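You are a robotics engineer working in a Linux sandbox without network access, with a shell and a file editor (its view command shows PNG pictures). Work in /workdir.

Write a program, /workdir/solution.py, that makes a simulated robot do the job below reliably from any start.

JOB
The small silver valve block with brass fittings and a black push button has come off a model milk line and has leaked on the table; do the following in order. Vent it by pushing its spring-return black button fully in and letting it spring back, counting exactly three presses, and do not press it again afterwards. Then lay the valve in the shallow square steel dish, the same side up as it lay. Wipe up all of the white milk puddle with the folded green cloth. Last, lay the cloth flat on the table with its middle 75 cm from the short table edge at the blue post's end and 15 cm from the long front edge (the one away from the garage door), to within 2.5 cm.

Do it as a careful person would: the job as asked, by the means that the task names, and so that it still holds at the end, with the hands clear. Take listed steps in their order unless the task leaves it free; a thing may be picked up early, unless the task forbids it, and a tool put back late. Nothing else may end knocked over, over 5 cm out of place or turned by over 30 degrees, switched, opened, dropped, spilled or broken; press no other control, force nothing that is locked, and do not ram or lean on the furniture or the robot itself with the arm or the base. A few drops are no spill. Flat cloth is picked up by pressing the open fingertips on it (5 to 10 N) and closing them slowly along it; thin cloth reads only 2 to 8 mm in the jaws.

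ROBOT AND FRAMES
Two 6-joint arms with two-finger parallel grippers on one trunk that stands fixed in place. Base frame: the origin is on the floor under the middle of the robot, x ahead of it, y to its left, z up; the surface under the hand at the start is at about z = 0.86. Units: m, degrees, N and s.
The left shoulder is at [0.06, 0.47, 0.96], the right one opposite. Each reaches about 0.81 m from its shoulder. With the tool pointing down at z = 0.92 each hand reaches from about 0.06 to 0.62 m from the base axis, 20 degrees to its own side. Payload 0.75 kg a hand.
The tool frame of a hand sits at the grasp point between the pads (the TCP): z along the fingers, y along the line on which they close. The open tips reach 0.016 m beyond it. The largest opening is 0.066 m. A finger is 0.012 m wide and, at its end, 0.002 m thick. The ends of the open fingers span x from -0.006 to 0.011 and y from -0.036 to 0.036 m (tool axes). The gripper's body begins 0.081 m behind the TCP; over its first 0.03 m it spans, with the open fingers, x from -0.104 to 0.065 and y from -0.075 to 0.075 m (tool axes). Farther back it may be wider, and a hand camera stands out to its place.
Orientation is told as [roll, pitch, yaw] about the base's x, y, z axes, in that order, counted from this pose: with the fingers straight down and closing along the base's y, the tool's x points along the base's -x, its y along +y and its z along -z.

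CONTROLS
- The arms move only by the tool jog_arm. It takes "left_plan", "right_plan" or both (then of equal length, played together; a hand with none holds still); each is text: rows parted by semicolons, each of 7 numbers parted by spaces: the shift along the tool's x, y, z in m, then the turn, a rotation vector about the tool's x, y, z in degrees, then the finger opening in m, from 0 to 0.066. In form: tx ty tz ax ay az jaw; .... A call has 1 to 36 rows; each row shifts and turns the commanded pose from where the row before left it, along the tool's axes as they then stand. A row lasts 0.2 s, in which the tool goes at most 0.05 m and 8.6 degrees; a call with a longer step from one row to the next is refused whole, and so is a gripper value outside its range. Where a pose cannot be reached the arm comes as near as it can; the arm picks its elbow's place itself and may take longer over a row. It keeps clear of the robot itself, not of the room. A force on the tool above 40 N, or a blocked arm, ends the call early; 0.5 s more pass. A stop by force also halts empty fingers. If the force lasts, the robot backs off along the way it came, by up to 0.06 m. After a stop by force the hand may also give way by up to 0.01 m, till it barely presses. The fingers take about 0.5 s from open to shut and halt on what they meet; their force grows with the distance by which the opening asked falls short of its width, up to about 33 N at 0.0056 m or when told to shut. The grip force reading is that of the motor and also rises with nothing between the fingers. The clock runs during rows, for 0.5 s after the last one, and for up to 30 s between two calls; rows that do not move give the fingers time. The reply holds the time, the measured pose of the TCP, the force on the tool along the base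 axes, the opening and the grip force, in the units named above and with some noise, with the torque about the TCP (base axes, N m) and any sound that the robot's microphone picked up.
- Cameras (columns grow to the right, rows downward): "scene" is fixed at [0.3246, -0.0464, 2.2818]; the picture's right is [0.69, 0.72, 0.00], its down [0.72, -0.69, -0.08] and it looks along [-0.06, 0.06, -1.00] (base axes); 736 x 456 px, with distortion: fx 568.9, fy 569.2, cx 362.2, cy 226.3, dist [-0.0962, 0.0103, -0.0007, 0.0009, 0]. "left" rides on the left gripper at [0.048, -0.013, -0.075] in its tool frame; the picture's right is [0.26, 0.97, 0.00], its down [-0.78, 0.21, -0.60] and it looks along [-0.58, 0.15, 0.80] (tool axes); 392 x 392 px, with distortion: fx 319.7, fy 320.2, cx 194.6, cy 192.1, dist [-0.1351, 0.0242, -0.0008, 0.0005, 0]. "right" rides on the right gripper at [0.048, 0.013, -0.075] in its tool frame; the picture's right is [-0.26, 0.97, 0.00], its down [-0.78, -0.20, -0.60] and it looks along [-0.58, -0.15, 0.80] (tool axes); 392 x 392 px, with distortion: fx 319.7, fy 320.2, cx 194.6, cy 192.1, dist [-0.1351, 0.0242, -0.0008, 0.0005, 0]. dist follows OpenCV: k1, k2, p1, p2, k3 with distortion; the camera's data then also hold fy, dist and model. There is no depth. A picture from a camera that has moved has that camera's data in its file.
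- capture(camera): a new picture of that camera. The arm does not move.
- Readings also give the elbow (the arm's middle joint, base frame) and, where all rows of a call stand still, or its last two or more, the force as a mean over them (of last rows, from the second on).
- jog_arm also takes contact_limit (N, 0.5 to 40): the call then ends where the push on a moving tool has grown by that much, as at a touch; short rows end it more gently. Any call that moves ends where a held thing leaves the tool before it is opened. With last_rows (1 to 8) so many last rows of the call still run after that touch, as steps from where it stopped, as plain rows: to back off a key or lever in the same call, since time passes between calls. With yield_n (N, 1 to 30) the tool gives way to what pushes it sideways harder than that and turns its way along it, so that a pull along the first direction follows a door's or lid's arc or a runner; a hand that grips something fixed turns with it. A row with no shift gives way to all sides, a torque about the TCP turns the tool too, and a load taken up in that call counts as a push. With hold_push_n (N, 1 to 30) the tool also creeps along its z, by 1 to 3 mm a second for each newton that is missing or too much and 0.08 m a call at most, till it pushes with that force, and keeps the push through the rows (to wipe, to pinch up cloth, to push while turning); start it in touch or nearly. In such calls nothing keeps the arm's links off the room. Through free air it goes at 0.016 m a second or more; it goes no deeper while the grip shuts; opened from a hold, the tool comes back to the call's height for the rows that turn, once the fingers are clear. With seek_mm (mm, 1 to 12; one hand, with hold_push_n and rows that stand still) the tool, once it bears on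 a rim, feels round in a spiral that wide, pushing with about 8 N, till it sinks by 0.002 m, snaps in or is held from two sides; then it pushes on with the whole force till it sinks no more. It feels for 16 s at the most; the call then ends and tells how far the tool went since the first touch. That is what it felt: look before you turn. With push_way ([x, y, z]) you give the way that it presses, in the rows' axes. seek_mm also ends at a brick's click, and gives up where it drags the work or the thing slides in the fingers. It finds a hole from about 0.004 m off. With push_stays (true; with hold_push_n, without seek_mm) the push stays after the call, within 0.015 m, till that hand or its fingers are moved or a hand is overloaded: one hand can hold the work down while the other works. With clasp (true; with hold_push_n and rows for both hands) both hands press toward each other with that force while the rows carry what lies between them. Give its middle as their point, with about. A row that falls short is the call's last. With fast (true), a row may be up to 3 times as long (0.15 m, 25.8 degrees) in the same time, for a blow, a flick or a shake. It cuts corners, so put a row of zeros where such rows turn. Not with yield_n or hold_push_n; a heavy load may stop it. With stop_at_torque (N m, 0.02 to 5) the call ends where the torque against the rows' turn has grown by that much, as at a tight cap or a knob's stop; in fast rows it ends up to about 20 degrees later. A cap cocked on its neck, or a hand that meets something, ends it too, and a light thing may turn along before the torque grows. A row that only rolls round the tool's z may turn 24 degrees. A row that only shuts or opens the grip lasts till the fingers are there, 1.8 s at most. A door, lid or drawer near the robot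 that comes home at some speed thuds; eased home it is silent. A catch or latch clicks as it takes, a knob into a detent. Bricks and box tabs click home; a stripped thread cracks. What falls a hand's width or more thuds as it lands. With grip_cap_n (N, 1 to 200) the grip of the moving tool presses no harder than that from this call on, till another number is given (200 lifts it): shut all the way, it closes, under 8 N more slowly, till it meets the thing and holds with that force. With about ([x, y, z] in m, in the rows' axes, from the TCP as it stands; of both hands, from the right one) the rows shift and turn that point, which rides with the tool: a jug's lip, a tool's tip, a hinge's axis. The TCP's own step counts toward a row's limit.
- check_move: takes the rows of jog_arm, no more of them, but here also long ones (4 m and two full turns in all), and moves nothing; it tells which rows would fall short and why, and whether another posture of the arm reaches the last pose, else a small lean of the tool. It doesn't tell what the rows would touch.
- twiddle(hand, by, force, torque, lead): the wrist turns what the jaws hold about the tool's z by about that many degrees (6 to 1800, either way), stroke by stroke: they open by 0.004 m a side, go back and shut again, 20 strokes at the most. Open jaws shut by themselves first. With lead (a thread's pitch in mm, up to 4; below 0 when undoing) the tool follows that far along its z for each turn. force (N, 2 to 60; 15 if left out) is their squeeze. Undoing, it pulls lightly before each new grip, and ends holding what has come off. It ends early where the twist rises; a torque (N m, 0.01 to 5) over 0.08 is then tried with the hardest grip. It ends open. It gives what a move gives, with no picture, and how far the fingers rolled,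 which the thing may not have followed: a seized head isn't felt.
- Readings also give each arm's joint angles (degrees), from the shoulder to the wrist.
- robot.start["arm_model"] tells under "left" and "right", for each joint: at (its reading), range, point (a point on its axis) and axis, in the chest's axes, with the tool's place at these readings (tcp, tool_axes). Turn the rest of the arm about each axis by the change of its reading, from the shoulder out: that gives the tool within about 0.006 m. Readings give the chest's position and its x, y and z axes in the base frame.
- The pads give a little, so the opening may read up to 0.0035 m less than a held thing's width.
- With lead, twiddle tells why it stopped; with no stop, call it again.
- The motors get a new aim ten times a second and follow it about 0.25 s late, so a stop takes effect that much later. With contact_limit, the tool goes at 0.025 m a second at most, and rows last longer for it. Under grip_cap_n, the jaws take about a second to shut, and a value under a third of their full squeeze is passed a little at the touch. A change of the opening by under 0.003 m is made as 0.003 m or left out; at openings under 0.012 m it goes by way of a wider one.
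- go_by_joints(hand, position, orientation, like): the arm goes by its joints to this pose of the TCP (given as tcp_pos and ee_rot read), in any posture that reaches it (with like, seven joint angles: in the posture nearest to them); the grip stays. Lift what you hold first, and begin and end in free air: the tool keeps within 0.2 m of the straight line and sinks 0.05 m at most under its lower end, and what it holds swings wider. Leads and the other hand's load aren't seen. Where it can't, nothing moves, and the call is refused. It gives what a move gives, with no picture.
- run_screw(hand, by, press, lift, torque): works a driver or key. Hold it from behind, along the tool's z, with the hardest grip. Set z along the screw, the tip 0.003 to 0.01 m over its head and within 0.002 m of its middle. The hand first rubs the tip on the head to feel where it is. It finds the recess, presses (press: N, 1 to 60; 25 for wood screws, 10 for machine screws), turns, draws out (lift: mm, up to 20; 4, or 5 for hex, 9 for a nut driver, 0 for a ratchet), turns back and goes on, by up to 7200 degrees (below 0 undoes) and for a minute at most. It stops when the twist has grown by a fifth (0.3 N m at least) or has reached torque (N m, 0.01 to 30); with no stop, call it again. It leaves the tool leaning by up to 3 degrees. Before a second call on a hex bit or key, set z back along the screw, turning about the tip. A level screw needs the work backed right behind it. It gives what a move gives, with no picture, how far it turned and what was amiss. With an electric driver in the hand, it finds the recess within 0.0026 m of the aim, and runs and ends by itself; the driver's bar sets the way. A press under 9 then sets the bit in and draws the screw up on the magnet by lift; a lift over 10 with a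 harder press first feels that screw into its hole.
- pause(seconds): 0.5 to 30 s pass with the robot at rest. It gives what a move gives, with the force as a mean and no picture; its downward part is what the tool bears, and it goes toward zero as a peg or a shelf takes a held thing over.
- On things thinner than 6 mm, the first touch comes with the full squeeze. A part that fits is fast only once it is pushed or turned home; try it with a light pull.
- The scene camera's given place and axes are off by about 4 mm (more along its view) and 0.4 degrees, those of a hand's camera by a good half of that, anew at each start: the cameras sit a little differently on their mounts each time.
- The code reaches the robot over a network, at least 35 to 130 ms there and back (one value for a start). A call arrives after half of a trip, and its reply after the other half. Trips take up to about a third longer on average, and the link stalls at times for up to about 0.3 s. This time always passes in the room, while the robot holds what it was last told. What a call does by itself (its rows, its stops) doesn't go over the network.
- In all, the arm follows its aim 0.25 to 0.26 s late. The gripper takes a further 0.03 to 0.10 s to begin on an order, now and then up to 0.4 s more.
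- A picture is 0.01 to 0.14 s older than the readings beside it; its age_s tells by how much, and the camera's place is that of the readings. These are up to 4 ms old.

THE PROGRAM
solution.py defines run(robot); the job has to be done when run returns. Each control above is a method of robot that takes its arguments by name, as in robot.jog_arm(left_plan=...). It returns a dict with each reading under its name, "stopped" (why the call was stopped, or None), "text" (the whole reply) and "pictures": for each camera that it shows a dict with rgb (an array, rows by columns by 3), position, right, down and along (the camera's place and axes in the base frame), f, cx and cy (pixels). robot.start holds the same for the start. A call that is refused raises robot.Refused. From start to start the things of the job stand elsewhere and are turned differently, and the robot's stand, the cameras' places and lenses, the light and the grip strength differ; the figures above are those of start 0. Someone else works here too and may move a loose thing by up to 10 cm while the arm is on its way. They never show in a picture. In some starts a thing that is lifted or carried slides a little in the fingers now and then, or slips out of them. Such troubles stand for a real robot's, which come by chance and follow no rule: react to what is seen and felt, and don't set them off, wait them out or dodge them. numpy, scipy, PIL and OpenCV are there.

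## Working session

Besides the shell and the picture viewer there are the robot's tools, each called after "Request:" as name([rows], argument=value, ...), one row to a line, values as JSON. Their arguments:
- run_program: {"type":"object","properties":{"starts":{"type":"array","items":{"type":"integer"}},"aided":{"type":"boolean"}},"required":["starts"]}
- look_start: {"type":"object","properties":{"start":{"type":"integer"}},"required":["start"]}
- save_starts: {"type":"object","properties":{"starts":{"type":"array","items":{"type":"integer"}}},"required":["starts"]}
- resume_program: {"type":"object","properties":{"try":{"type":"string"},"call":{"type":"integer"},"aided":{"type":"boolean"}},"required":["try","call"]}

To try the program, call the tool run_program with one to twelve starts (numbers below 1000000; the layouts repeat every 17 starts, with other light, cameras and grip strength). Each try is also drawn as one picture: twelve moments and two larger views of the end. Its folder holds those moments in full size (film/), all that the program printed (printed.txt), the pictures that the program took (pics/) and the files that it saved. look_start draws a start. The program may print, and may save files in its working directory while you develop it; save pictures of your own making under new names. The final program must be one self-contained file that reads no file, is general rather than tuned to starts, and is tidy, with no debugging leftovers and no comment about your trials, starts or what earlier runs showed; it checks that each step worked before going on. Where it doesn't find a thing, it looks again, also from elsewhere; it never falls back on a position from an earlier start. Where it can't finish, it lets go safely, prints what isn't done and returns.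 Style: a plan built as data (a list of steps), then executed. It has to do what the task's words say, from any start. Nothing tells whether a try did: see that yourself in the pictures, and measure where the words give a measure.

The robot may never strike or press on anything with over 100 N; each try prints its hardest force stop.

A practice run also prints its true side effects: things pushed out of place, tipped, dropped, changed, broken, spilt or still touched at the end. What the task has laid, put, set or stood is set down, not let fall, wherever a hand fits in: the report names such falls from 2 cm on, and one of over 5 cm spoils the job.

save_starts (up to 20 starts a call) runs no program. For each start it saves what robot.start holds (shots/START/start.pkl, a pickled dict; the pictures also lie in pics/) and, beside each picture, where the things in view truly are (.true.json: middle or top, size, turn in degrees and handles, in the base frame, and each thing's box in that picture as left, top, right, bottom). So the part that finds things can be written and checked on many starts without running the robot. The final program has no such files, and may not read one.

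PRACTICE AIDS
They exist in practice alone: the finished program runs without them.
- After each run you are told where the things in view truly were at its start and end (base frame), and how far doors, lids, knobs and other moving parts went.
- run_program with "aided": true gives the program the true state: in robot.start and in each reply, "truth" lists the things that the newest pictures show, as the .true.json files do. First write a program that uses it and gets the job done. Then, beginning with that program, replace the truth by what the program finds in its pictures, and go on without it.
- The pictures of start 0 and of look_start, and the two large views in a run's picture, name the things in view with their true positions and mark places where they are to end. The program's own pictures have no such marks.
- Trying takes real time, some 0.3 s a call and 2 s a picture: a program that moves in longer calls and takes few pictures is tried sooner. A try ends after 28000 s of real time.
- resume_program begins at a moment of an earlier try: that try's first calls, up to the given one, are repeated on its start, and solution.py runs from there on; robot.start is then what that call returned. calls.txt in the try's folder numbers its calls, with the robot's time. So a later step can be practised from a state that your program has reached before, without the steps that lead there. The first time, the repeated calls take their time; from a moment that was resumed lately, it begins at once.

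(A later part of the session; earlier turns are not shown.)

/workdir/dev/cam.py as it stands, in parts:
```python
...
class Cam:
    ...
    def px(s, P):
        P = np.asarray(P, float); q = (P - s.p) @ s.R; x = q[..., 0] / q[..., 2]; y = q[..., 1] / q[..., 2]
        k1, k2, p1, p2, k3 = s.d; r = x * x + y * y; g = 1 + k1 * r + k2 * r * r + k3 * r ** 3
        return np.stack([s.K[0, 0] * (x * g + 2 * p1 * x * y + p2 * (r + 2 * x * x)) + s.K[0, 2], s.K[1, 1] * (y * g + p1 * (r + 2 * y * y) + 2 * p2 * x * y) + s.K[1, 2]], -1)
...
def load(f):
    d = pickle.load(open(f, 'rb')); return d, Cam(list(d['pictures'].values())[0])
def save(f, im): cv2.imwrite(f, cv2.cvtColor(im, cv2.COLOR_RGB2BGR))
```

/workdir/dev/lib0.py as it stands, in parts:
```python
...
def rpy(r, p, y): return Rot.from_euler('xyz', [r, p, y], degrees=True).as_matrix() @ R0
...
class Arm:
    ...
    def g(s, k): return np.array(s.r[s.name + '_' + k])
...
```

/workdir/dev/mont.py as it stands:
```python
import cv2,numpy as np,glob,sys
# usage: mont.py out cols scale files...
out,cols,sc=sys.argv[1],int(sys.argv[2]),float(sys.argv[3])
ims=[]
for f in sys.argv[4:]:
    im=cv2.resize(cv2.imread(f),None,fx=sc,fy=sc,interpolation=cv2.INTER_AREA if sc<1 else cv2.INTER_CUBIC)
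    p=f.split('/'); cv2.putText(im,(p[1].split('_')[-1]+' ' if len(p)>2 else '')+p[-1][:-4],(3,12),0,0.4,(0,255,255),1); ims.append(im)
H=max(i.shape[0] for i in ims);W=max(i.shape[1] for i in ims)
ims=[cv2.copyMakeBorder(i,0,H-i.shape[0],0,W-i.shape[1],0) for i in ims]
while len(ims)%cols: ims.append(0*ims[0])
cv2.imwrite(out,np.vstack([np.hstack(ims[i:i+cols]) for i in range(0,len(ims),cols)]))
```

View /workdir/pics/a.png

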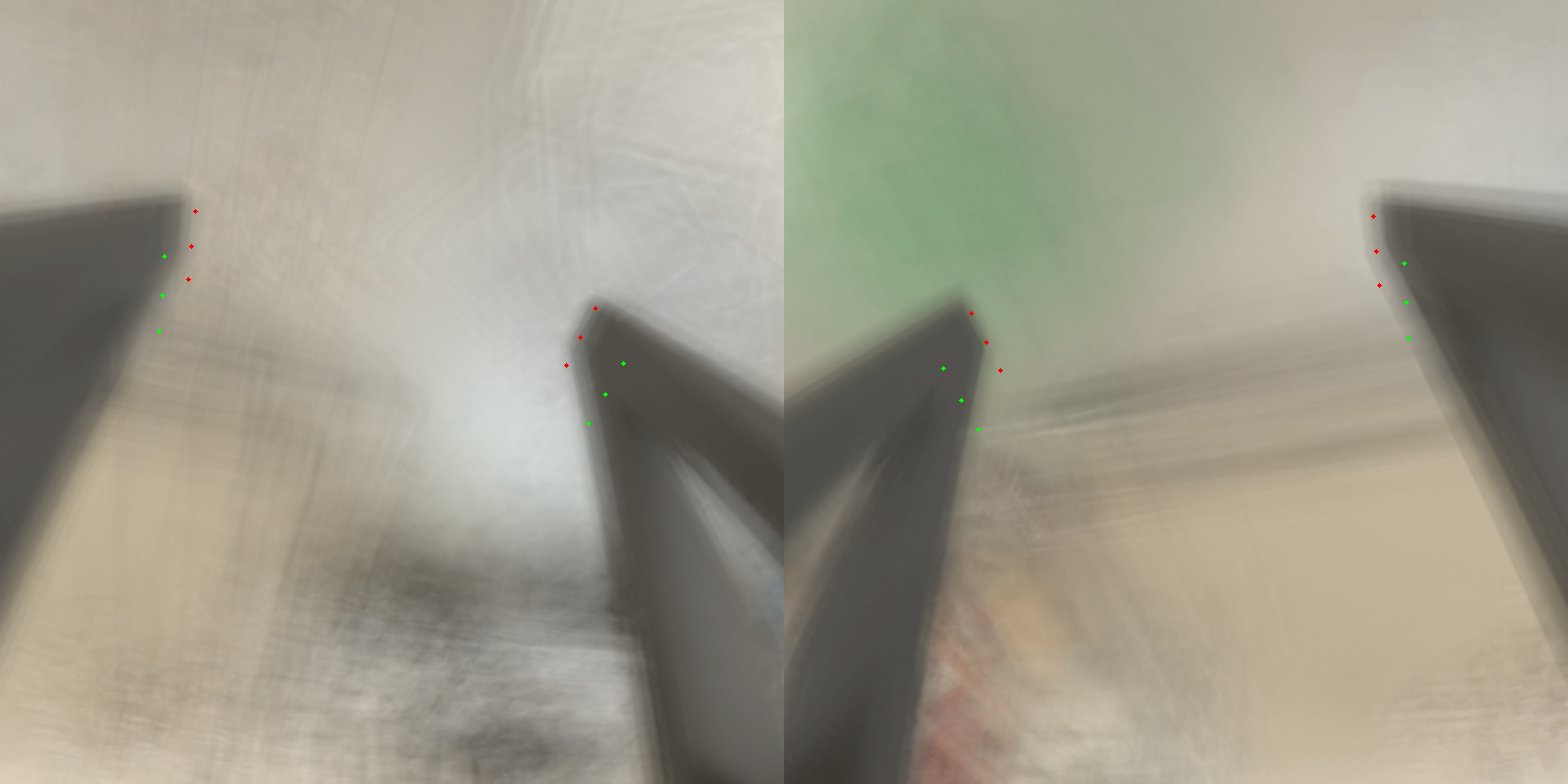

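```bash
cd /workdir; cat > dev/calib.py <<'E'
import sys; sys.path.insert(0,'dev')
from cam import *
from lib0 import rpy
import glob,time
from scipy.spatial.transform import Rotation as Rot
np.set_printoptions(precision=2,suppress=True,linewidth=170)
P0=dict(bu1=37,bv0=-9.6,bv1=18.2,top=9.5,f1=8.5,f2=26.5,f3=22.5,fw=0,r=5,hex=5.8,sAu=19.5,sAv=-5.5,sBu=7,sBv=14.5,sCu=31,sCv=14.5,btn0=58,btn1=65,btnr=15,btn2=68.2,tipa=-39.7,bw=0)
def lathe(axis,c,prof):
    a=np.linspace(0,2*np.pi,20,endpoint=False); out=[]
    for h,r in prof:
        p=np.zeros((20,3)); o=[i for i in range(3) if i!=axis]; p[:,o[0]]=r*np.cos(a);p[:,o[1]]=r*np.sin(a);p[:,axis]=h; out.append(p+c)
    return np.vstack(out)/1000
def model(q):
    parts=[]
    blk=np.array([[u,v,w] for u in (0,q['bu1']) for v in (q['bv0'],q['bv1']) for w in (-15,q['top'])])/1000
    cell=(0,37,-10,18)
    parts.append((blk,cell,(0.38,0)))
    for k in 'ABC': parts.append((lathe(2,[q['s%su'%k],q['s%sv'%k],0],[(q['top'],3.5),(q['top']+1.5,3.2)]),cell,(0,0)))
    for u,v0,v1,c in ((q['f1'],q['bv0'],q['tipa'],(0,37,-40,-10)),(q['f2'],q['bv0'],q['tipa'],(0,37,-40,-10)),(q['f3'],q['bv1'],q['tipa']+89,(0,37,18,50))):
        s=np.sign(v1)
        for prof in ([(v0,q['hex']),(v0+6*s,q['hex'])],[(v0+6*s,3.6),(v0+10*s,3.6)],[(v0+10*s,q['r']+.4),(v1-4*s,q['r']),(v1,3.6)]):
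            parts.append((lathe(1,[u,0,q['fw']],prof),c,(1,0)))
    parts.append((lathe(0,[0,0,q['bw']],[(38,11.5),(48,11.5),(52,7)]),(37,53,-12,12),(0.3,0.3)))
    parts.append((lathe(0,[0,0,q['bw']],[(52,5.5),(58,5.5)]),(53,58,-15,15),(0,1)))
    parts.append((lathe(0,[0,0,q['bw']],[(q['btn0'],q['btnr']-1),(q['btn0']+1.5,q['btnr']),(q['btn1']-1.5,q['btnr']),(q['btn1'],q['btnr']-1),(q['btn2']-.7,7),(q['btn2'],1)]),(58,69,-15,15),(0,1)))
    return parts
def chans(rgb):
    f=cv2.GaussianBlur(rgb.astype(np.float32),(0,0),0.6)+8; g=f.mean(2); ref=np.median(f[(g>80)&(g<240)],0); n=f/ref
    dark=np.clip((0.62-n.max(2))/0.25,0,1)
    warm=np.clip(np.log(n[...,0]/n[...,2])/0.6,0,1)
    return np.dstack([warm*(1-dark*(warm<0.8)),dark*(warm<0.8)]).astype(np.float32)
def fingers(d,c,side='left'):
    R=rpy(*d[side+'_ee_rot']);p=np.array(d[side+'_tcp_pos']);m=np.zeros((392,392),np.uint8);w=d[side+'_gripper_width']/2
    for s in (-1,1):
        pts=[[x,s*(w+y),z] for z,xs,ys in ((0.016,(-0.001,0.008),(0.001,0.003)),(-0.03,(-0.016,0.022),(0.001,0.014))) for x in xs for y in ys]
        cv2.fillConvexPoly(m,cv2.convexHull(c.px(p+np.array(pts)@R.T).astype(np.int32)),1)
    return cv2.dilate(m,np.ones((13,13),np.uint8))
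def draw(c,parts,R,t,S=3):
    im=np.zeros((392*S,392*S,2),np.uint8); e=R.T@(c.p-t)*1000
    for pts,cell,val in sorted(parts,key=lambda p:(-max(p[1][0]-e[0],e[0]-p[1][1],0),-max(p[1][2]-e[1],e[1]-p[1][3],0))):
        uv=(c.px(t+pts@R.T)+0.5)*S-0.5
        cv2.fillConvexPoly(im,cv2.convexHull((uv*16).round().astype(np.int32)),(255*val[0],255*val[1]),cv2.LINE_8,4)
    return cv2.resize(im,(392,392),interpolation=cv2.INTER_AREA).astype(np.float32)/255
def res(v,parts,x,sig):
    R=Rot.from_rotvec(x[3:],degrees=True).as_matrix()
    r=(draw(v['c'],parts,R,x[:3]/1000)-v['ch'])*v['ok'][...,None]
    return cv2.GaussianBlur(r,(0,0),sig)[::2,::2].ravel()
V=[]
calls=[l for l in open('runs/003_start0/printed.txt')]
for f in sorted(glob.glob('runs/003_start0/s*_left.pkl'))[1:]:
    d,c=load(f)
    if 'left_ee_rot' not in d:
        d0=pickle.load(open('shots/0/start.pkl','rb')); fm=fingers(d0,Cam(d0['pictures']['left']))
    else: fm=fingers(d,c)
    V.append(dict(c=c,ch=chans(c.rgb),ok=1-fm.astype(np.float32),x=np.array([280,150,876,0,0,6.])))
print(d.keys())
q=dict(P0)
def jac(f,x,h):
    return np.column_stack([(f(x+h[i]*np.eye(len(x))[i])-f(x-h[i]*np.eye(len(x))[i]))/(2*h[i]) for i in range(len(x))])
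for v in V:
    parts=model(q)
    for sig in (12,12,8,8,8,4,4,4,2,2):
        f=lambda x:res(v,parts,x,sig); J=jac(f,v['x'],[.5,.5,1,1,1,1]); H=J.T@J
        v['x']=v['x']-np.linalg.solve(H+np.diag([0,0,1,1,1,0])*(20 if sig>5 else 0.1),J.T@f(v['x']))
    print(v['x'])
keys=[k for k in q if k not in('bw',)]
for it in range(5):
    n=len(keys);H=np.zeros((n+6*len(V),)*2);g=np.zeros(len(H));qv=np.array([q[k] for k in keys],float);cost=0
    for i,v in enumerate(V):
        f=lambda z:res(v,model({**q,**dict(zip(keys,z[:n]))}),z[n:],1.5); z=np.r_[qv,v['x']]
        J=jac(f,z,[.5]*n+[.4,.4,.7,1,1,.7]).astype(float); idx=np.r_[:n,n+6*i:n+6*i+6]; r=f(z);H[np.ix_(idx,idx)]+=J.T@J;g[idx]+=J.T@r;cost+=r@r
    s=-np.linalg.solve(H+0.05*np.eye(len(H)),g)
    q.update(zip(keys,qv+s[:n]))
    for i,v in enumerate(V): v['x']=v['x']+s[n+6*i:n+6*i+6]
    print(cost)
print({k:round(float(x),1) for k,x in q.items()})
out=[]
for v in V:
    print(v['x']); m=draw(v['c'],model(q),Rot.from_rotvec(v['x'][3:],degrees=True).as_matrix(),v['x'][:3]/1000)
    o=cv2.resize(v['c'].rgb,None,fx=2,fy=2,interpolation=cv2.INTER_CUBIC); m=cv2.resize(m,None,fx=2,fy=2)
    for k,col in ((m[...,0]>.65,(0,255,255)),(m[...,0]>.2,(0,255,0)),(m[...,1]>.55,(255,0,0)),(cv2.resize(v['ok'],None,fx=2,fy=2)<.5,(255,0,255))):
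        cv2.drawContours(o,cv2.findContours(k.astype(np.uint8),cv2.RETR_LIST,1)[0],-1,col,1)
    out.append(o[:620 if v is V[5] else 430,130:650][-430:])
save('pics/a.png',np.vstack([np.hstack(out[i:i+3]) for i in (0,3,6)]))
E
time python3 dev/calib.py
```

```text
dict_keys(['stopped', 'text', 'taken', 'truth', 'pictures'])
[281.74 154.21 868.47  -5.5   -5.79   4.33]
[279.37 151.92 868.93  -3.79  -5.82   3.79]
[279.98 151.61 868.56  -0.61  -5.54   4.84]
[280.5  151.53 869.05   2.57  -6.92   5.01]
[280.05 150.03 876.85  -2.92  10.34   6.14]
[276.34 151.61 873.85  -4.94   2.19   4.8 ]
[279.64 146.33 875.51  -1.79  -4.45   2.83]
[268.73 146.82 862.83   0.47  -2.07   3.58]
[281.92 156.22 869.39   4.02  -9.32   2.87]
27911.945
27461.352
27369.682
27352.176
27344.586
{'bu1': 35.5, 'bv0': -10.2, 'bv1': 19.5, 'top': 5.5, 'f1': 8.6, 'f2': 28.4, 'f3': 21.0, 'fw': -3.3, 'r': 5.2, 'hex': 6.9, 'sAu': 19.9, 'sAv': -5.5, 'sBu': 6.7, 'sBv': 15.1, 'sCu': 31.7, 'sCv': 15.1, 'btn0': 56.6, 'btn1': 64.1, 'btnr': 14.5, 'btn2': 67.6, 'tipa': -39.3, 'bw': 0.0}
[281.96 154.87 869.61  -0.75  -5.79   3.38]
[279.56 152.3  872.11   0.39  -2.86   3.12]
[279.95 152.42 872.91   0.31  -2.19   3.15]
[279.99 151.69 872.86   0.51  -3.12   3.75]
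[279.93 151.18 876.42   0.2    7.34   3.85]
[276.32 152.63 872.8   -0.46  -1.7    3.03]
[281.47 146.53 877.96   0.36  -1.73   2.89]
[269.15 148.36 868.04   1.67   1.89   2.21]
[281.89 155.7  874.09   2.06  -5.29   2.93]
real	0m17.637s
user	0m26.232s
sys	0m0.929s
```

View /workdir/pics/a.png

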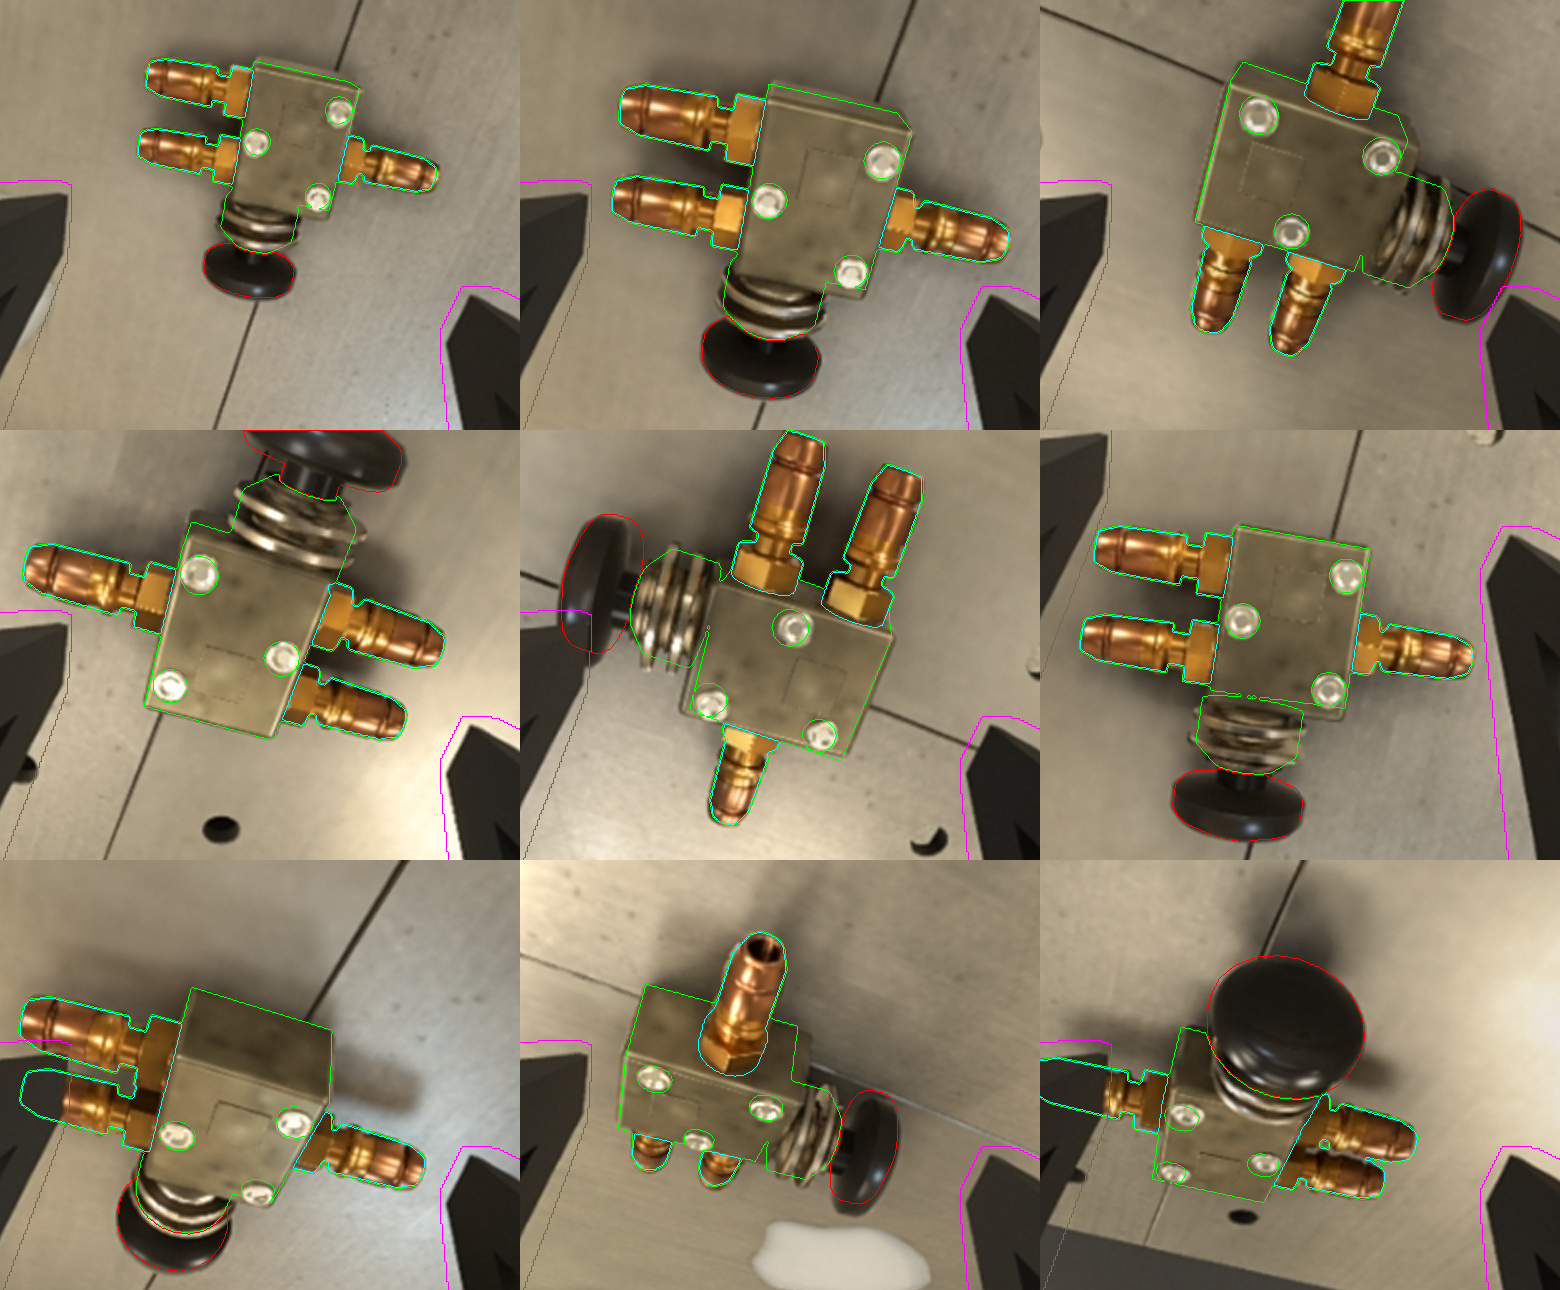

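```bash
cd /workdir; mkdir -p src; cat > src/a_base.py <<'E'
"""Vent the valve, lay it in the dish, wipe up the milk and lay the cloth in its place."""
import cv2
import numpy as np
from scipy.spatial.transform import Rotation

TABLE_Z = 0.86
OPEN = 0.066
DOWN = np.diag([-1.0, 1.0, -1.0])
UP = np.array([0.0, 0.0, 1.0])


class Trouble(Exception):
    """A step cannot be finished."""


def turn(vector):
    return Rotation.from_rotvec(vector, degrees=True).as_matrix()


def turn_of(matrix):
    return Rotation.from_matrix(matrix).as_rotvec(degrees=True)


def spin(yaw):
    return turn([0.0, 0.0, yaw])


def tool_axes(roll=0.0, pitch=0.0, yaw=0.0):
    return Rotation.from_euler("xyz", [roll, pitch, yaw], degrees=True).as_matrix() @ DOWN


def heading(axes):
    return np.degrees(np.arctan2(axes[1, 0], axes[0, 0]))


def wrap(angle, period=360.0):
    return (angle + period / 2) % period - period / 2


def at(xy, height):
    """The point that lies so high above a place on the table."""
    return np.array([xy[0], xy[1], TABLE_Z + height])


def blur(image, sigma):
    return cv2.GaussianBlur(image.astype(np.float32), (0, 0), sigma)


def disc(radius):
    return cv2.getStructuringElement(cv2.MORPH_ELLIPSE, (2 * radius + 1, 2 * radius + 1))


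# ---------------------------------------------------------------- cameras

class Grid:
    """A top view of a part of the table: rows run along x, columns along y."""

    def __init__(self, low, high, step):
        self.low, self.step = np.array(low[:2], float), step
        self.x, self.y = np.meshgrid(np.arange(low[0], high[0], step),
                                     np.arange(low[1], high[1], step), indexing="ij")

    @classmethod
    def around(cls, middle, reach, step):
        return cls(np.array(middle[:2]) - reach, np.array(middle[:2]) + reach, step)

    def place(self, cell):
        return self.low + np.asarray(cell) * self.step


class View:
    """A picture with its camera; `free` marks the pixels that the fingers do not hide."""

    def __init__(self, picture):
        self.rgb = np.asarray(picture["rgb"], np.float32)[..., :3]
        self.eye = np.array(picture["position"], float)
        self.axes = np.column_stack([picture["right"], picture["down"], picture["along"]])
        self.focal = np.array([picture["f"], picture.get("fy", picture["f"])])
        self.centre = np.array([picture["cx"], picture["cy"]])
        self.dist = np.array(picture.get("dist", np.zeros(5)), float)
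        self.free = np.ones(self.rgb.shape[:2], np.float32)

    def project(self, points):
        local = (points - self.eye) @ self.axes
        depth = np.maximum(local[..., 2], 1e-3)
        x, y = local[..., 0] / depth, local[..., 1] / depth
        k1, k2, p1, p2, k3 = self.dist
        r2 = np.minimum(x * x + y * y, 2.0)
        gain = 1 + r2 * (k1 + r2 * (k2 + r2 * k3))
        bent = [x * gain + 2 * p1 * x * y + p2 * (r2 + 2 * x * x),
                y * gain + 2 * p2 * x * y + p1 * (r2 + 2 * y * y)]
        return np.stack(bent, -1) * self.focal + self.centre

    def top_view(self, image, grid, height):
        """Lays an image of this camera out on a level plane; what is out of view is zero."""
        points = np.stack([grid.x, grid.y, np.full_like(grid.x, TABLE_Z + height)], -1)
        pixels = np.clip(self.project(points), -9, 9999).astype(np.float32)
        return cv2.remap(image, pixels[..., 0], pixels[..., 1], cv2.INTER_LINEAR)

    def hide(self, points, margin):
        outline = cv2.convexHull(np.clip(self.project(points), -9999, 9999).astype(np.int32))
        cv2.fillConvexPoly(self.free, outline, 0.0)
        cv2.polylines(self.free, [outline], True, 0.0, 2 * margin + 1)

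    def balanced(self):
        """The picture's colours as multiples of its usual, grey surfaces."""
        colour = blur(self.rgb, 0.6) + 8
        level = colour.mean(2)
        plain = (level > np.percentile(level, 45)) & (colour[..., 1] < 1.2 * colour[..., 0])
        if plain.sum() < 500:
            plain = level >= np.median(level)
        return colour / np.median(colour[plain], 0)


# ---------------------------------------------------------------- arms

class Arm:
    """One arm. It keeps count of the commanded pose, which the soft joints trail."""

    def __init__(self, robot, side):
        self.robot, self.side, self.reply = robot, side, robot.start
        self.aim, self.aim_axes = self.position, self.axes
        self.jaw = min(OPEN, self.width + 0.001)
        self.shoulder = np.array(robot.start["arm_model"][side]["point"][1][:2])

    def read(self, name):
        return np.array(self.reply[f"{self.side}_{name}"], float)

    @property
    def position(self):
        return self.read("tcp_pos")

    @property
    def axes(self):
        return tool_axes(*self.read("ee_rot"))

    @property
    def width(self):
        return float(self.read("gripper_width"))

    def wrist_angle(self, place, axes):
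        """The last joint's angle, but for its sign, with the tool pointing down there."""
        away = np.array(place[:2]) - self.shoulder
        return wrap(heading(axes @ DOWN) - np.degrees(np.arctan2(away[1], away[0])))

    def rows_to(self, place, axes, jaw, step, twist):
        """Rows along a straight line, turning the way round that the wrist allows."""
        yaw = wrap(heading(axes) - heading(self.aim_axes))
        by_wrist = self.wrist_angle(place, axes) - self.wrist_angle(self.aim, self.aim_axes)
        yaw += 360 * round((by_wrist - yaw) / 360)
        lean = turn_of((spin(yaw) @ self.aim_axes).T @ axes)
        shift = place - self.aim
        count = int(max(np.linalg.norm(shift) / step, (abs(yaw) + np.linalg.norm(lean)) / twist)) + 1
        poses = [spin(yaw * k / count) @ self.aim_axes @ turn(lean * k / count) for k in range(count + 1)]
        self.aim, self.aim_axes, self.jaw = np.array(place, float), axes, jaw
        return [[*(a.T @ shift / count), *turn_of(a.T @ b), jaw] for a, b in zip(poses, poses[1:])]

    def play(self, rows, **options):
        """Runs rows; False if the robot stopped them early."""
        for first in range(0, len(rows), 36):
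            plan = "; ".join(" ".join(f"{v:.6f}" for v in row) for row in rows[first:first + 36])
            self.reply = self.robot.jog_arm(**{f"{self.side}_plan": plan}, **options)
            if self.reply["stopped"]:
                self.aim, self.aim_axes = self.position, self.axes
                return False
        return True

    def move(self, place, axes=None, jaw=None, step=0.04, twist=8.0):
        axes = self.aim_axes if axes is None else axes
        jaw = self.jaw if jaw is None else jaw
        return self.play(self.rows_to(place, axes, jaw, step, twist) + [[0.0] * 6 + [jaw]])

    def reach(self, place, axes, within=0.0015, step=0.02):
        """Moves, and corrects the aim till the readings are at the pose."""
        for _ in range(10):
            off, skew = place - self.position, turn_of(axes @ self.axes.T)
            if np.abs(off).max() < within and np.abs(skew).max() < 1.0:
                return True
            aim = place + np.clip(self.aim + off - place, -0.025, 0.025)
            if not self.move(aim, turn(skew) @ self.aim_axes, step=step):
                return False
        return np.abs(place - self.position).max() < 2 * within

    def grip(self, jaw, rows=1):
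        """Brings the fingers to an opening over so many rows, and lets them come to rest."""
        openings = [*np.linspace(self.jaw, jaw, rows + 1)[1:], jaw, jaw, jaw]
        self.jaw = jaw
        return self.play([[0.0] * 6 + [opening] for opening in openings])

    def look(self):
        view = View(self.robot.capture(camera=self.side)["pictures"][self.side])
        section = [(0.016, (-0.001, 0.008), (0.001, 0.003)), (-0.045, (-0.021, 0.027), (0.001, 0.022))]
        for sign in (-1, 1):
            finger = [[x, sign * (self.width / 2 + y), z] for z, xs, ys in section for x in xs for y in ys]
            view.hide(self.position + np.array(finger) @ self.axes.T, 7)
        return view


E
cat > src/b_valve.py <<'E'
# ---------------------------------------------------------------- seeing the valve
# The valve's frame: x along the button's axis from the block's back to the button,
# y toward the single fitting, z up. Its shape is given in millimetres.

AXIS_HEIGHT = 0.016
FITTINGS = [(8.6, -10.2, -39.3), (28.4, -10.2, -39.3), (21.0, 19.5, 49.7)]  # x, root y, tip y
FITTING_Z = -3.0
SCREWS = [(19.9, -5.5), (6.7, 15.1), (31.7, 15.1)]
BRASS, BLOCK, BARE, NUTS, BLACK = (1, 0), (0.38, 0), (0, 0), (0.3, 0.3), (0, 1)  # warmth, darkness


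def lathe(axis, middle, profile):
    """Points on a body of revolution, from (place along the axis, radius) pairs."""
    angles = np.linspace(0, 2 * np.pi, 16, endpoint=False)
    rings = [np.insert(radius * np.c_[np.cos(angles), np.sin(angles)], axis, along, 1)
             for along, radius in profile]
    return np.vstack(rings) + middle


def valve_parts():
    """Convex parts, each as (points, the x and y range that orders its drawing, look)."""
    cell = (0, 37, -10, 19)
    parts = [(np.array([[x, y, z] for x in (0, 36.5) for y in (-10.2, 19.5) for z in (-15, 6)]), cell, BLOCK)]
    parts += [(lathe(2, [x, y, 0], [(6, 3.5), (7.2, 3.2)]), cell, BARE) for x, y in SCREWS]
    for x, root, tip in FITTINGS:
        way = np.sign(tip)
        for profile in ([(root, 6.8), (root + 6 * way, 6.8)],
                        [(root + 6 * way, 3.8), (root + 10 * way, 3.8)],
                        [(root + 10 * way, 5.6), (tip - 4 * way, 5.2), (tip, 3.6)]):
            parts.append((lathe(1, [x, 0, FITTING_Z], profile), (0, 37, *sorted((root, tip))), BRASS))
    parts.append((lathe(0, 0, [(38, 11.5), (48, 11.5), (52, 7)]), (37, 53, -15, 15), NUTS))
    parts.append((lathe(0, 0, [(52, 5.5), (58, 5.5)]), (53, 57, -15, 15), BLACK))
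    head = [(56.6, 13.5), (58.1, 14.5), (62.6, 14.5), (64.1, 13.5), (66.9, 7), (67.6, 1)]
    return parts + [(lathe(0, 0, head), (57, 68, -15, 15), BLACK)]


VALVE_PARTS = valve_parts()


class Valve:
    """Where the valve lies, how far its button is in, and how well that suits the picture."""

    def __init__(self, origin, axes, stroke=0.0, match=0.0):
        self.origin, self.axes, self.stroke, self.match = origin, axes, stroke, match

    def point(self, millimetres):
        return self.origin + np.asarray(millimetres) @ self.axes.T / 1000

    def changed(self, by):
        """Shifted (mm), turned about its block (degrees) and pressed (mm) by seven numbers."""
        axes = turn(by[3:6]) @ self.axes
        origin = self.origin + by[:3] / 1000 + (self.axes - axes) @ [0.03, 0, 0]
        return Valve(origin, axes, self.stroke + by[6])

    def drawn(self, view, corner, size, fine=3):
        image = np.zeros((size[1] * fine, size[0] * fine, 2), np.uint8)
        x, y, _ = self.axes.T @ (view.eye - self.origin) * 1000

        def distance(part):
            x0, x1, y0, y1 = part[1]
            return max(x0 - x, x - x1, 0), max(y0 - y, y - y1, 0)

        for points, _, look in sorted(VALVE_PARTS, key=distance, reverse=True):
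            if look == BLACK:
                points = np.maximum(points - [self.stroke, 0, 0], [52, -99, -99])
            pixels = (view.project(self.point(points)) - corner + 0.5) * fine - 0.5
            outline = cv2.convexHull(np.round(np.clip(pixels, -9999, 9999) * 16).astype(np.int32))
            cv2.fillConvexPoly(image, outline, (255 * look[0], 255 * look[1]), cv2.LINE_8, 4)
        return cv2.resize(image, tuple(size), interpolation=cv2.INTER_AREA).astype(np.float32) / 255


def warmth_and_darkness(view):
    colour = view.balanced()
    warm = np.clip(np.log(colour[..., 0] / colour[..., 2]) / 0.6, 0, 1)
    dark = np.clip((0.58 - colour.max(2)) / 0.22, 0, 1) * (warm < 0.8)
    return np.dstack([warm * (1 - dark), dark]).astype(np.float32)


def spot_valve(view, grid):
    """The place and turn at which three brass fittings and a black button show best, or None."""
    maps = view.top_view(warmth_and_darkness(view) * view.free[..., None], grid, AXIS_HEIGHT - 0.002)
    pad = int(0.075 / grid.step)
    maps = np.pad(blur(maps, 0.002 / grid.step), ((pad, pad), (pad, pad), (0, 0)))
    rows, columns = grid.x.shape
    best = Valve(None, None)
    for yaw in range(0, 360, 6):
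        axes = spin(yaw)

        def probe(channel, spots):
            cells = np.round(np.array(spots) @ axes[:2, :2].T / 1000 / grid.step).astype(int) + pad
            return np.mean([maps[i:i + rows, j:j + columns, channel] for i, j in cells], 0)

        beside = probe(0, [(2, 38), (40, 38), (-10, -26), (46, -28), (-12, 5), (18, -52), (21, 62)])
        brass = [np.maximum(probe(0, [(x, y) for y in np.linspace(root, tip, 6)[1:-1]]) - beside, 0)
                 for x, root, tip in FITTINGS]
        score = (np.prod(brass, 0) * probe(1, [(61, -7), (61, 0), (61, 7)])) ** 0.25
        if score.max() > best.match:
            place = grid.place(np.unravel_index(score.argmax(), score.shape))
            best = Valve(at(place, AXIS_HEIGHT), axes, match=float(score.max()))
    return best if best.match > 0.35 else None


def fit_valve(view, guess):
    """Refines a guess by matching the drawn valve to a hand camera's picture; None if it isn't there."""
    pixels = view.project(guess.point(np.vstack([part[0] for part in VALVE_PARTS])))
    corner = np.maximum(pixels.min(0).astype(int) - 40, 0)
    end = np.minimum(pixels.max(0).astype(int) + 40, view.free.shape[::-1])
    if (end - corner).min() < 50:
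        return None
    window = np.s_[corner[1]:end[1], corner[0]:end[0]]
    seen, free = warmth_and_darkness(view)[window], view.free[window]
    per_mm = view.focal[0] / np.linalg.norm(guess.origin - view.eye) / 1000
    nudges = np.diag([0.4, 0.4, 0.7, 1.0, 1.0, 0.7, 0.5]) * max(1.0, 2 / per_mm)
    valve, moved = guess, np.zeros(7)

    def drawn(candidate):
        return candidate.drawn(view, corner, end - corner)

    for width, stiffness in [(3.0, 3.0)] * 4 + [(1.5, 0.5)] * 4 + [(0.6, 0.1)] * 5:
        near = cv2.dilate((drawn(valve) > 0.1).astype(np.uint8), disc(int(per_mm * (1 + 3 * width))))
        weight = near * free[..., None]

        def soft(difference):
            return blur(difference * weight, max(1.0, width * per_mm))[::2, ::2].ravel()

        slopes = np.column_stack([soft(drawn(valve.changed(n)) - drawn(valve.changed(-n))) / (2 * n.sum())
                                  for n in nudges]).astype(float)
        prior = stiffness * np.diag([0.001, 0.001, 0.01, 0.1, 0.1, 0.001, 0.5])
        change = np.linalg.solve(slopes.T @ slopes + prior,
                                 slopes.T @ soft(seen - drawn(valve)) - prior @ moved)
        change = np.clip(change, -6, 6)
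        valve, moved = valve.changed(change), moved + change
    wanted = (drawn(valve) > 0.7) * free[..., None]
    found = (seen > 0.7) * weight
    overlap = (wanted * found).sum((0, 1)) / (np.maximum(wanted, found).sum((0, 1)) + 30)
    valve.match = float(overlap[0])
    return valve if overlap[0] > 0.6 and overlap[1] > 0.4 else None


E
cat > dev/dbg.py <<'E'

import pickle, time
np.set_printoptions(precision=4, suppress=True, linewidth=190)
def truth(r):
    t = r.get('truth') or []
    if isinstance(t, dict): t = t.get('things', t)
    return {x['name']: x for x in t}
def erot(R): return Rotation.from_matrix(R).as_euler('xyz', degrees=True).round(1)
class Spy:
    def __init__(s, robot): s.robot = robot; s.n = 0; s.last = dict(robot.start); s.T = truth(robot.start)
    def __getattr__(s, k): return getattr(s.robot, k)
    def jog_arm(s, **kw):
        r = s.robot.jog_arm(**kw); s.last = dict(r)
        if r['stopped']: print('STOPPED', r['t'], r['stopped'])
        for l in r['text'].split('\n'):
            if 'sound' in l.lower() or 'heard' in l.lower(): print('SOUND', r['t'], l)
        return r
    def capture(s, camera):
        r = s.robot.capture(camera=camera); d = {k: v for k, v in s.last.items() if k != 'pictures'}; d.update(dict(r))
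        pickle.dump(d, open('s%02d_%s.pkl' % (s.n, camera), 'wb')); s.n += 1; s.T.update(truth(r))
        return r
def show(a, tag=''):
    print('  ', tag, 't', a.reply['t'], 'pos', a.position, a.read('ee_rot'), 'lag', ((a.aim - a.position) * 1000).round(1), 'F', a.read('contact_force'), 'w', a.width, a.read('gripper_force'))
def tv(robot):
    v, b = robot.T.get('push-button air valve'), robot.T.get('black valve button')
    return (v['centre'], v['yaw'], v['tilt'], b['now']) if v and b else None
E
cat > dev/e3.py <<'E'
def grasp_pose(v, spot, skew, h=0.006):
    axes = spin(heading(v.axes) - 90 - skew) @ DOWN
    return v.point([*spot, 0]) + h * UP, axes
def run(robot):
    robot = Spy(robot)
    L, A = Arm(robot, 'left'), Arm(robot, 'right')
    print(robot.check_move(left_plan='0 0 0.01 0 0 0 0.066')['text'])
    A.move(np.array([0.25, -0.55, 1.10]), tool_axes())
    T = robot.T['push-button air valve']; ax = spin(T['yaw'] - 90)
    v = Valve(at(T['centre'], 0.016) - ax @ [0.0265, 0.0048, 0], ax)
    spot, skew = (42.5, 21), 17
    def see(tag, v, spotit=False):
        view = L.look(); t0 = time.time()
        if spotit: v = spot_valve(view, Grid.around(v.origin, 0.16, 0.002)); print('spot', v.origin, erot(v.axes), v.match)
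        v = fit_valve(view, v)
        print(tag, 'fit', v.origin, erot(v.axes), 'stroke %.2f match %.2f' % (v.stroke, v.match), 'tcp in valve', (v.axes.T @ (L.position - v.origin) * 1000).round(1), 'skew %.1f' % wrap(heading(v.axes) - 90 - heading(L.axes @ DOWN)), tv(robot), '%.1fs' % (time.time() - t0))
        return v
    for h in (0.11, 0.04, 0.006):
        p, R = grasp_pose(v, spot, skew, h)
        print(L.reach(p, R, 0.004 if h > 0.1 else 0.0015)); show(L)
        v = see('h%.3f' % h, v, h > 0.1)
    for j in np.arange(0.060, 0.037, -0.003):
        L.grip(j); show(L, 'j%.3f' % j)
    v = see('shut', v)
    L.grip(0); show(L); v = see('shut', v)
    for k in range(2):
        L.grip(0.066, 4); show(L); v = see('open', v)
        L.grip(0.036, 10); show(L); v = see('shut', v)
    L.grip(0.066, 4); show(L); v = see('open', v)
E
cat src/a_base.py src/b_valve.py dev/dbg.py dev/e3.py > solution.py
```

```text
(no output)
```

Request:
run_program(starts=[0], aided=true)

```text
start 0: the program crashed; ended at 34 s after 27 calls; force stops 0; side effects: air valve is still touched; folded cloth was laid on the spill, not wiped over it; picture: runs/007_start0/film.png
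truly, at the start (base frame, m): black valve button middle [0.335, 0.151, 0.876], slid to -0.0 (shut 0.0, open 0.004); push-button air valve middle [0.299, 0.153, 0.874], turned 96.0 degrees; weigh dish top [0.375, 0.425, 0.864], turned -12.0 degrees; folded cleaning cloth middle [0.31, -0.215, 0.87], turned -33.0 degrees; table front strip top [0.325, -0.12, 0.86], turned -90.0 degrees; square weighing dish middle [0.375, 0.425, 0.866], turned -12.0 degrees; steel spur gear middle [0.525, -0.255, 0.874], turned -90.0 degrees; set-screw shaft collar middle [0.5, -0.33, 0.867], turned -90.0 degrees; bearing inner ring middle [0.621, 0.313, 0.892], turned to 0.0 degrees (shut 0.0, open 360.0); scrubbing brush middle [0.615, -0.265, 0.877], turned -8.0 degrees; black pillow block bearing middle [0.623, 0.313, 0.893], turned -90.0 degrees
truly, at the end (base frame, m): black valve button middle [0.348, 0.134, 0.876], slid to -0.0 (shut 0.0, open 0.004); push-button air valve middle [0.314, 0.145, 0.874], turned 80.0 degrees; weigh dish top [0.375, 0.425, 0.864], turned -12.0 degrees; folded cleaning cloth middle [0.31, -0.215, 0.87], turned -33.0 degrees; table front strip top [0.325, -0.12, 0.86], turned -90.0 degrees; square weighing dish middle [0.375, 0.425, 0.866], turned -12.0 degrees; bearing inner ring middle [0.621, 0.313, 0.892], turned to 0.0 degrees (shut 0.0, open 360.0); black pillow block bearing middle [0.623, 0.313, 0.893], turned -90.0 degrees; tin with rust-guard oil middle [0.515, -0.445, 0.882], turned -90.0 degrees; stainless rinse pan middle [0.575, -0.592, 0.91], turned -90.0 degrees; dark v-belt sheave middle [0.604, 0.452, 0.872], turned -90.0 degrees; set-screw shaft collar middle [0.5, -0.33, 0.867], turned -90.0 degrees; polished stepped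 shaft middle [0.672, 0.427, 0.873], turned -90.0 degrees
truly, parts that move: black valve button slides from 0 (shut) to 4 (open) mm: -0 at the start, -0 to 0.5 on the way, -0 at the end; bearing inner ring turns from 0 (shut) to 360 (open) degrees: 0 at the start, 0 to 0 on the way, 0 at the end
 [0.3187 0.1763 0.8769] [   0.    -0.1 -103.6] lag [-2.6 -0.3 -5.5] F [ 3.8 -2.1  6.3] w 0.066 0.0
h0.006 fit [0.2767 0.1505 0.8701] [ 0.3 -2.7  1.6] stroke -0.90 match 0.88 tcp in valve [43.  24.6  4.7] skew 15.2 ([0.3, 0.153, 0.874], 94.0, 0, -0.0) 0.6s
   j0.060 t 21.1 pos [0.3178 0.1762 0.876 ] [   0.    -0.1 -103.6] lag [-1.7 -0.2 -4.6] F [ 1.7 -0.9  4.1] w 0.06 0.2
   j0.057 t 22.5 pos [0.3178 0.1762 0.876 ] [   0.    -0.1 -103.6] lag [-1.7 -0.2 -4.6] F [ 3.6 -1.4  6. ] w 0.057 0.2
   j0.054 t 23.9 pos [0.3178 0.1762 0.876 ] [   0.    -0.1 -103.6] lag [-1.7 -0.2 -4.6] F [ 2.7 -1.9  4.7] w 0.0541 0.3
STOPPED 25.6 stopped in row 4 (left hand): the held thing left the tool; the commanded pose is now the measured one
   j0.051 t 25.6 pos [0.3178 0.1761 0.8759] [   0.    -0.1 -103.5] lag [0. 0. 0.] F [-1.2  0.9 -1.7] w 0.0512 4.5
STOPPED 27.3 stopped in row 3 (left hand): the held thing left the tool; the commanded pose is now the measured one
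SOUND 27.3 heard: click
   j0.048 t 27.3 pos [0.318  0.1763 0.8759] [   0.1   -0.1 -103.4] lag [0. 0. 0.] F [-0.7  0.9 -1.2] w 0.0479 0.0
   j0.045 t 28.7 pos [0.318  0.1763 0.8759] [   0.1   -0.1 -103.5] lag [0. 0. 0.] F [-0.9  1.6 -1.4] w 0.0449 0.0
   j0.042 t 30.1 pos [0.318  0.1764 0.8759] [   0.1   -0.1 -103.4] lag [ 0.  -0.1  0. ] F [-1.   1.9 -1.1] w 0.0418 0.3
   j0.039 t 31.5 pos [0.318  0.1764 0.8759] [   0.1    0.  -103.4] lag [ 0.  -0.1  0. ] F [-1.   2.7 -1.2] w 0.0389 0.1
shut fit [0.2762 0.1562 0.8698] [  0.4  -1.5 -16.7] stroke -1.27 match 0.91 tcp in valve [34.3 31.5  5. ] skew -3.3 ([0.3, 0.15, 0.874], 76.0, 0, -0.0) 0.5s
    t 33.8 pos [0.3176 0.1764 0.876 ] [   0.     0.  -103.4] lag [ 0.4 -0.1 -0.1] F [-1.2  3.  -0.3] w 0.01 32.3
Traceback (most recent call last):
  File "solution.py", line 388, in run
    L.grip(0); show(L); v = see('shut', v)
                            ~~~^^^^^^^^^^^
  File "solution.py", line 379, in see
    print(tag, 'fit', v.origin, erot(v.axes), 'stroke %.2f match %.2f' % (v.stroke, v.match), 'tcp in valve', (v.axes.T @ (L.position - v.origin) * 1000).round(1), 'skew %.1f' % wrap(heading(v.axes) - 90 - heading(L.axes @ DOWN)), tv(robot), '%.1fs' % (time.time() - t0))
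                      ^^^^^^^^
AttributeError: 'NoneType' object has no attribute 'origin'
```

```bash
cd /workdir; head -12 runs/007_start0/printed.txt | cut -c1-220; cut -c1-60 runs/007_start0/calls.txt | head -30; python3 dev/mont.py pics/a.png 3 1.3 $(ls runs/007_start0/pics/*_left.png | sort | tail -5)
```

```text
every row is in reach
True
    t 8.1 pos [0.313  0.171  0.9862] [   0.1   -0.3 -101.4] lag [-1.9  0.1 -5.6] F [ 1.9 -2.4  7. ] w 0.066 0.0
spot [0.2811 0.1535 0.876 ] [0. 0. 6.] 0.8935759663581848
h0.110 fit [0.2811 0.1561 0.8717] [ 1.  -1.8  3.8] stroke 0.48 match 0.87 tcp in valve [ 36.4  14.7 113.1] skew 15.2 ([0.299, 0.153, 0.874], 96.0, 0, -0.0) 0.4s
True
    t 16.1 pos [0.3207 0.1795 0.9132] [  -0.1   -0.1 -103.1] lag [ 0.8 -0.6  9.6] F [ 1.7 -2.8 -7.3] w 0.066 0.0
h0.040 fit [0.2773 0.1519 0.8695] [ 0.7 -2.4  3.4] stroke -0.42 match 0.89 tcp in valve [46.8 25.4 41.4] skew 16.5 ([0.299, 0.153, 0.874], 96.0, 0, -0.0) 0.4s
True
    t 18.8 pos [0.3187 0.1763 0.8769] [   0.    -0.1 -103.6] lag [-2.6 -0.3 -5.5] F [ 3.8 -2.1  6.3] w 0.066 0.0
h0.006 fit [0.2767 0.1505 0.8701] [ 0.3 -2.7  1.6] stroke -0.90 match 0.88 tcp in valve [43.  24.6  4.7] skew 15.2 ([0.3, 0.153, 0.874], 94.0, 0, -0.0) 0.6s
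   j0.060 t 21.1 pos [0.3178 0.1762 0.876 ] [   0.    -0.1 -103.6] lag [-1.7 -0.2 -4.6] F [ 1.7 -0.9  4.1] w 0.06 0.2
1 0.1 s check_move
2 3.7 s jog_arm
3 7.1 s jog_arm
4 8.1 s jog_arm
5 8.2 s capture
6 10.1 s jog_arm
7 11.1 s jog_arm
8 12.1 s jog_arm
9 13.1 s jog_arm
10 14.1 s jog_arm
11 15.1 s jog_arm
12 16.1 s jog_arm
13 16.2 s capture
14 17.9 s jog_arm
15 18.8 s jog_arm
16 18.9 s capture
17 21.1 s jog_arm
18 22.5 s jog_arm
19 23.9 s jog_arm
20 25.6 s jog_arm
21 27.3 s jog_arm
22 28.7 s jog_arm
23 30.1 s jog_arm
24 31.5 s jog_arm
25 31.7 s capture
26 33.8 s jog_arm
27 33.9 s capture
```

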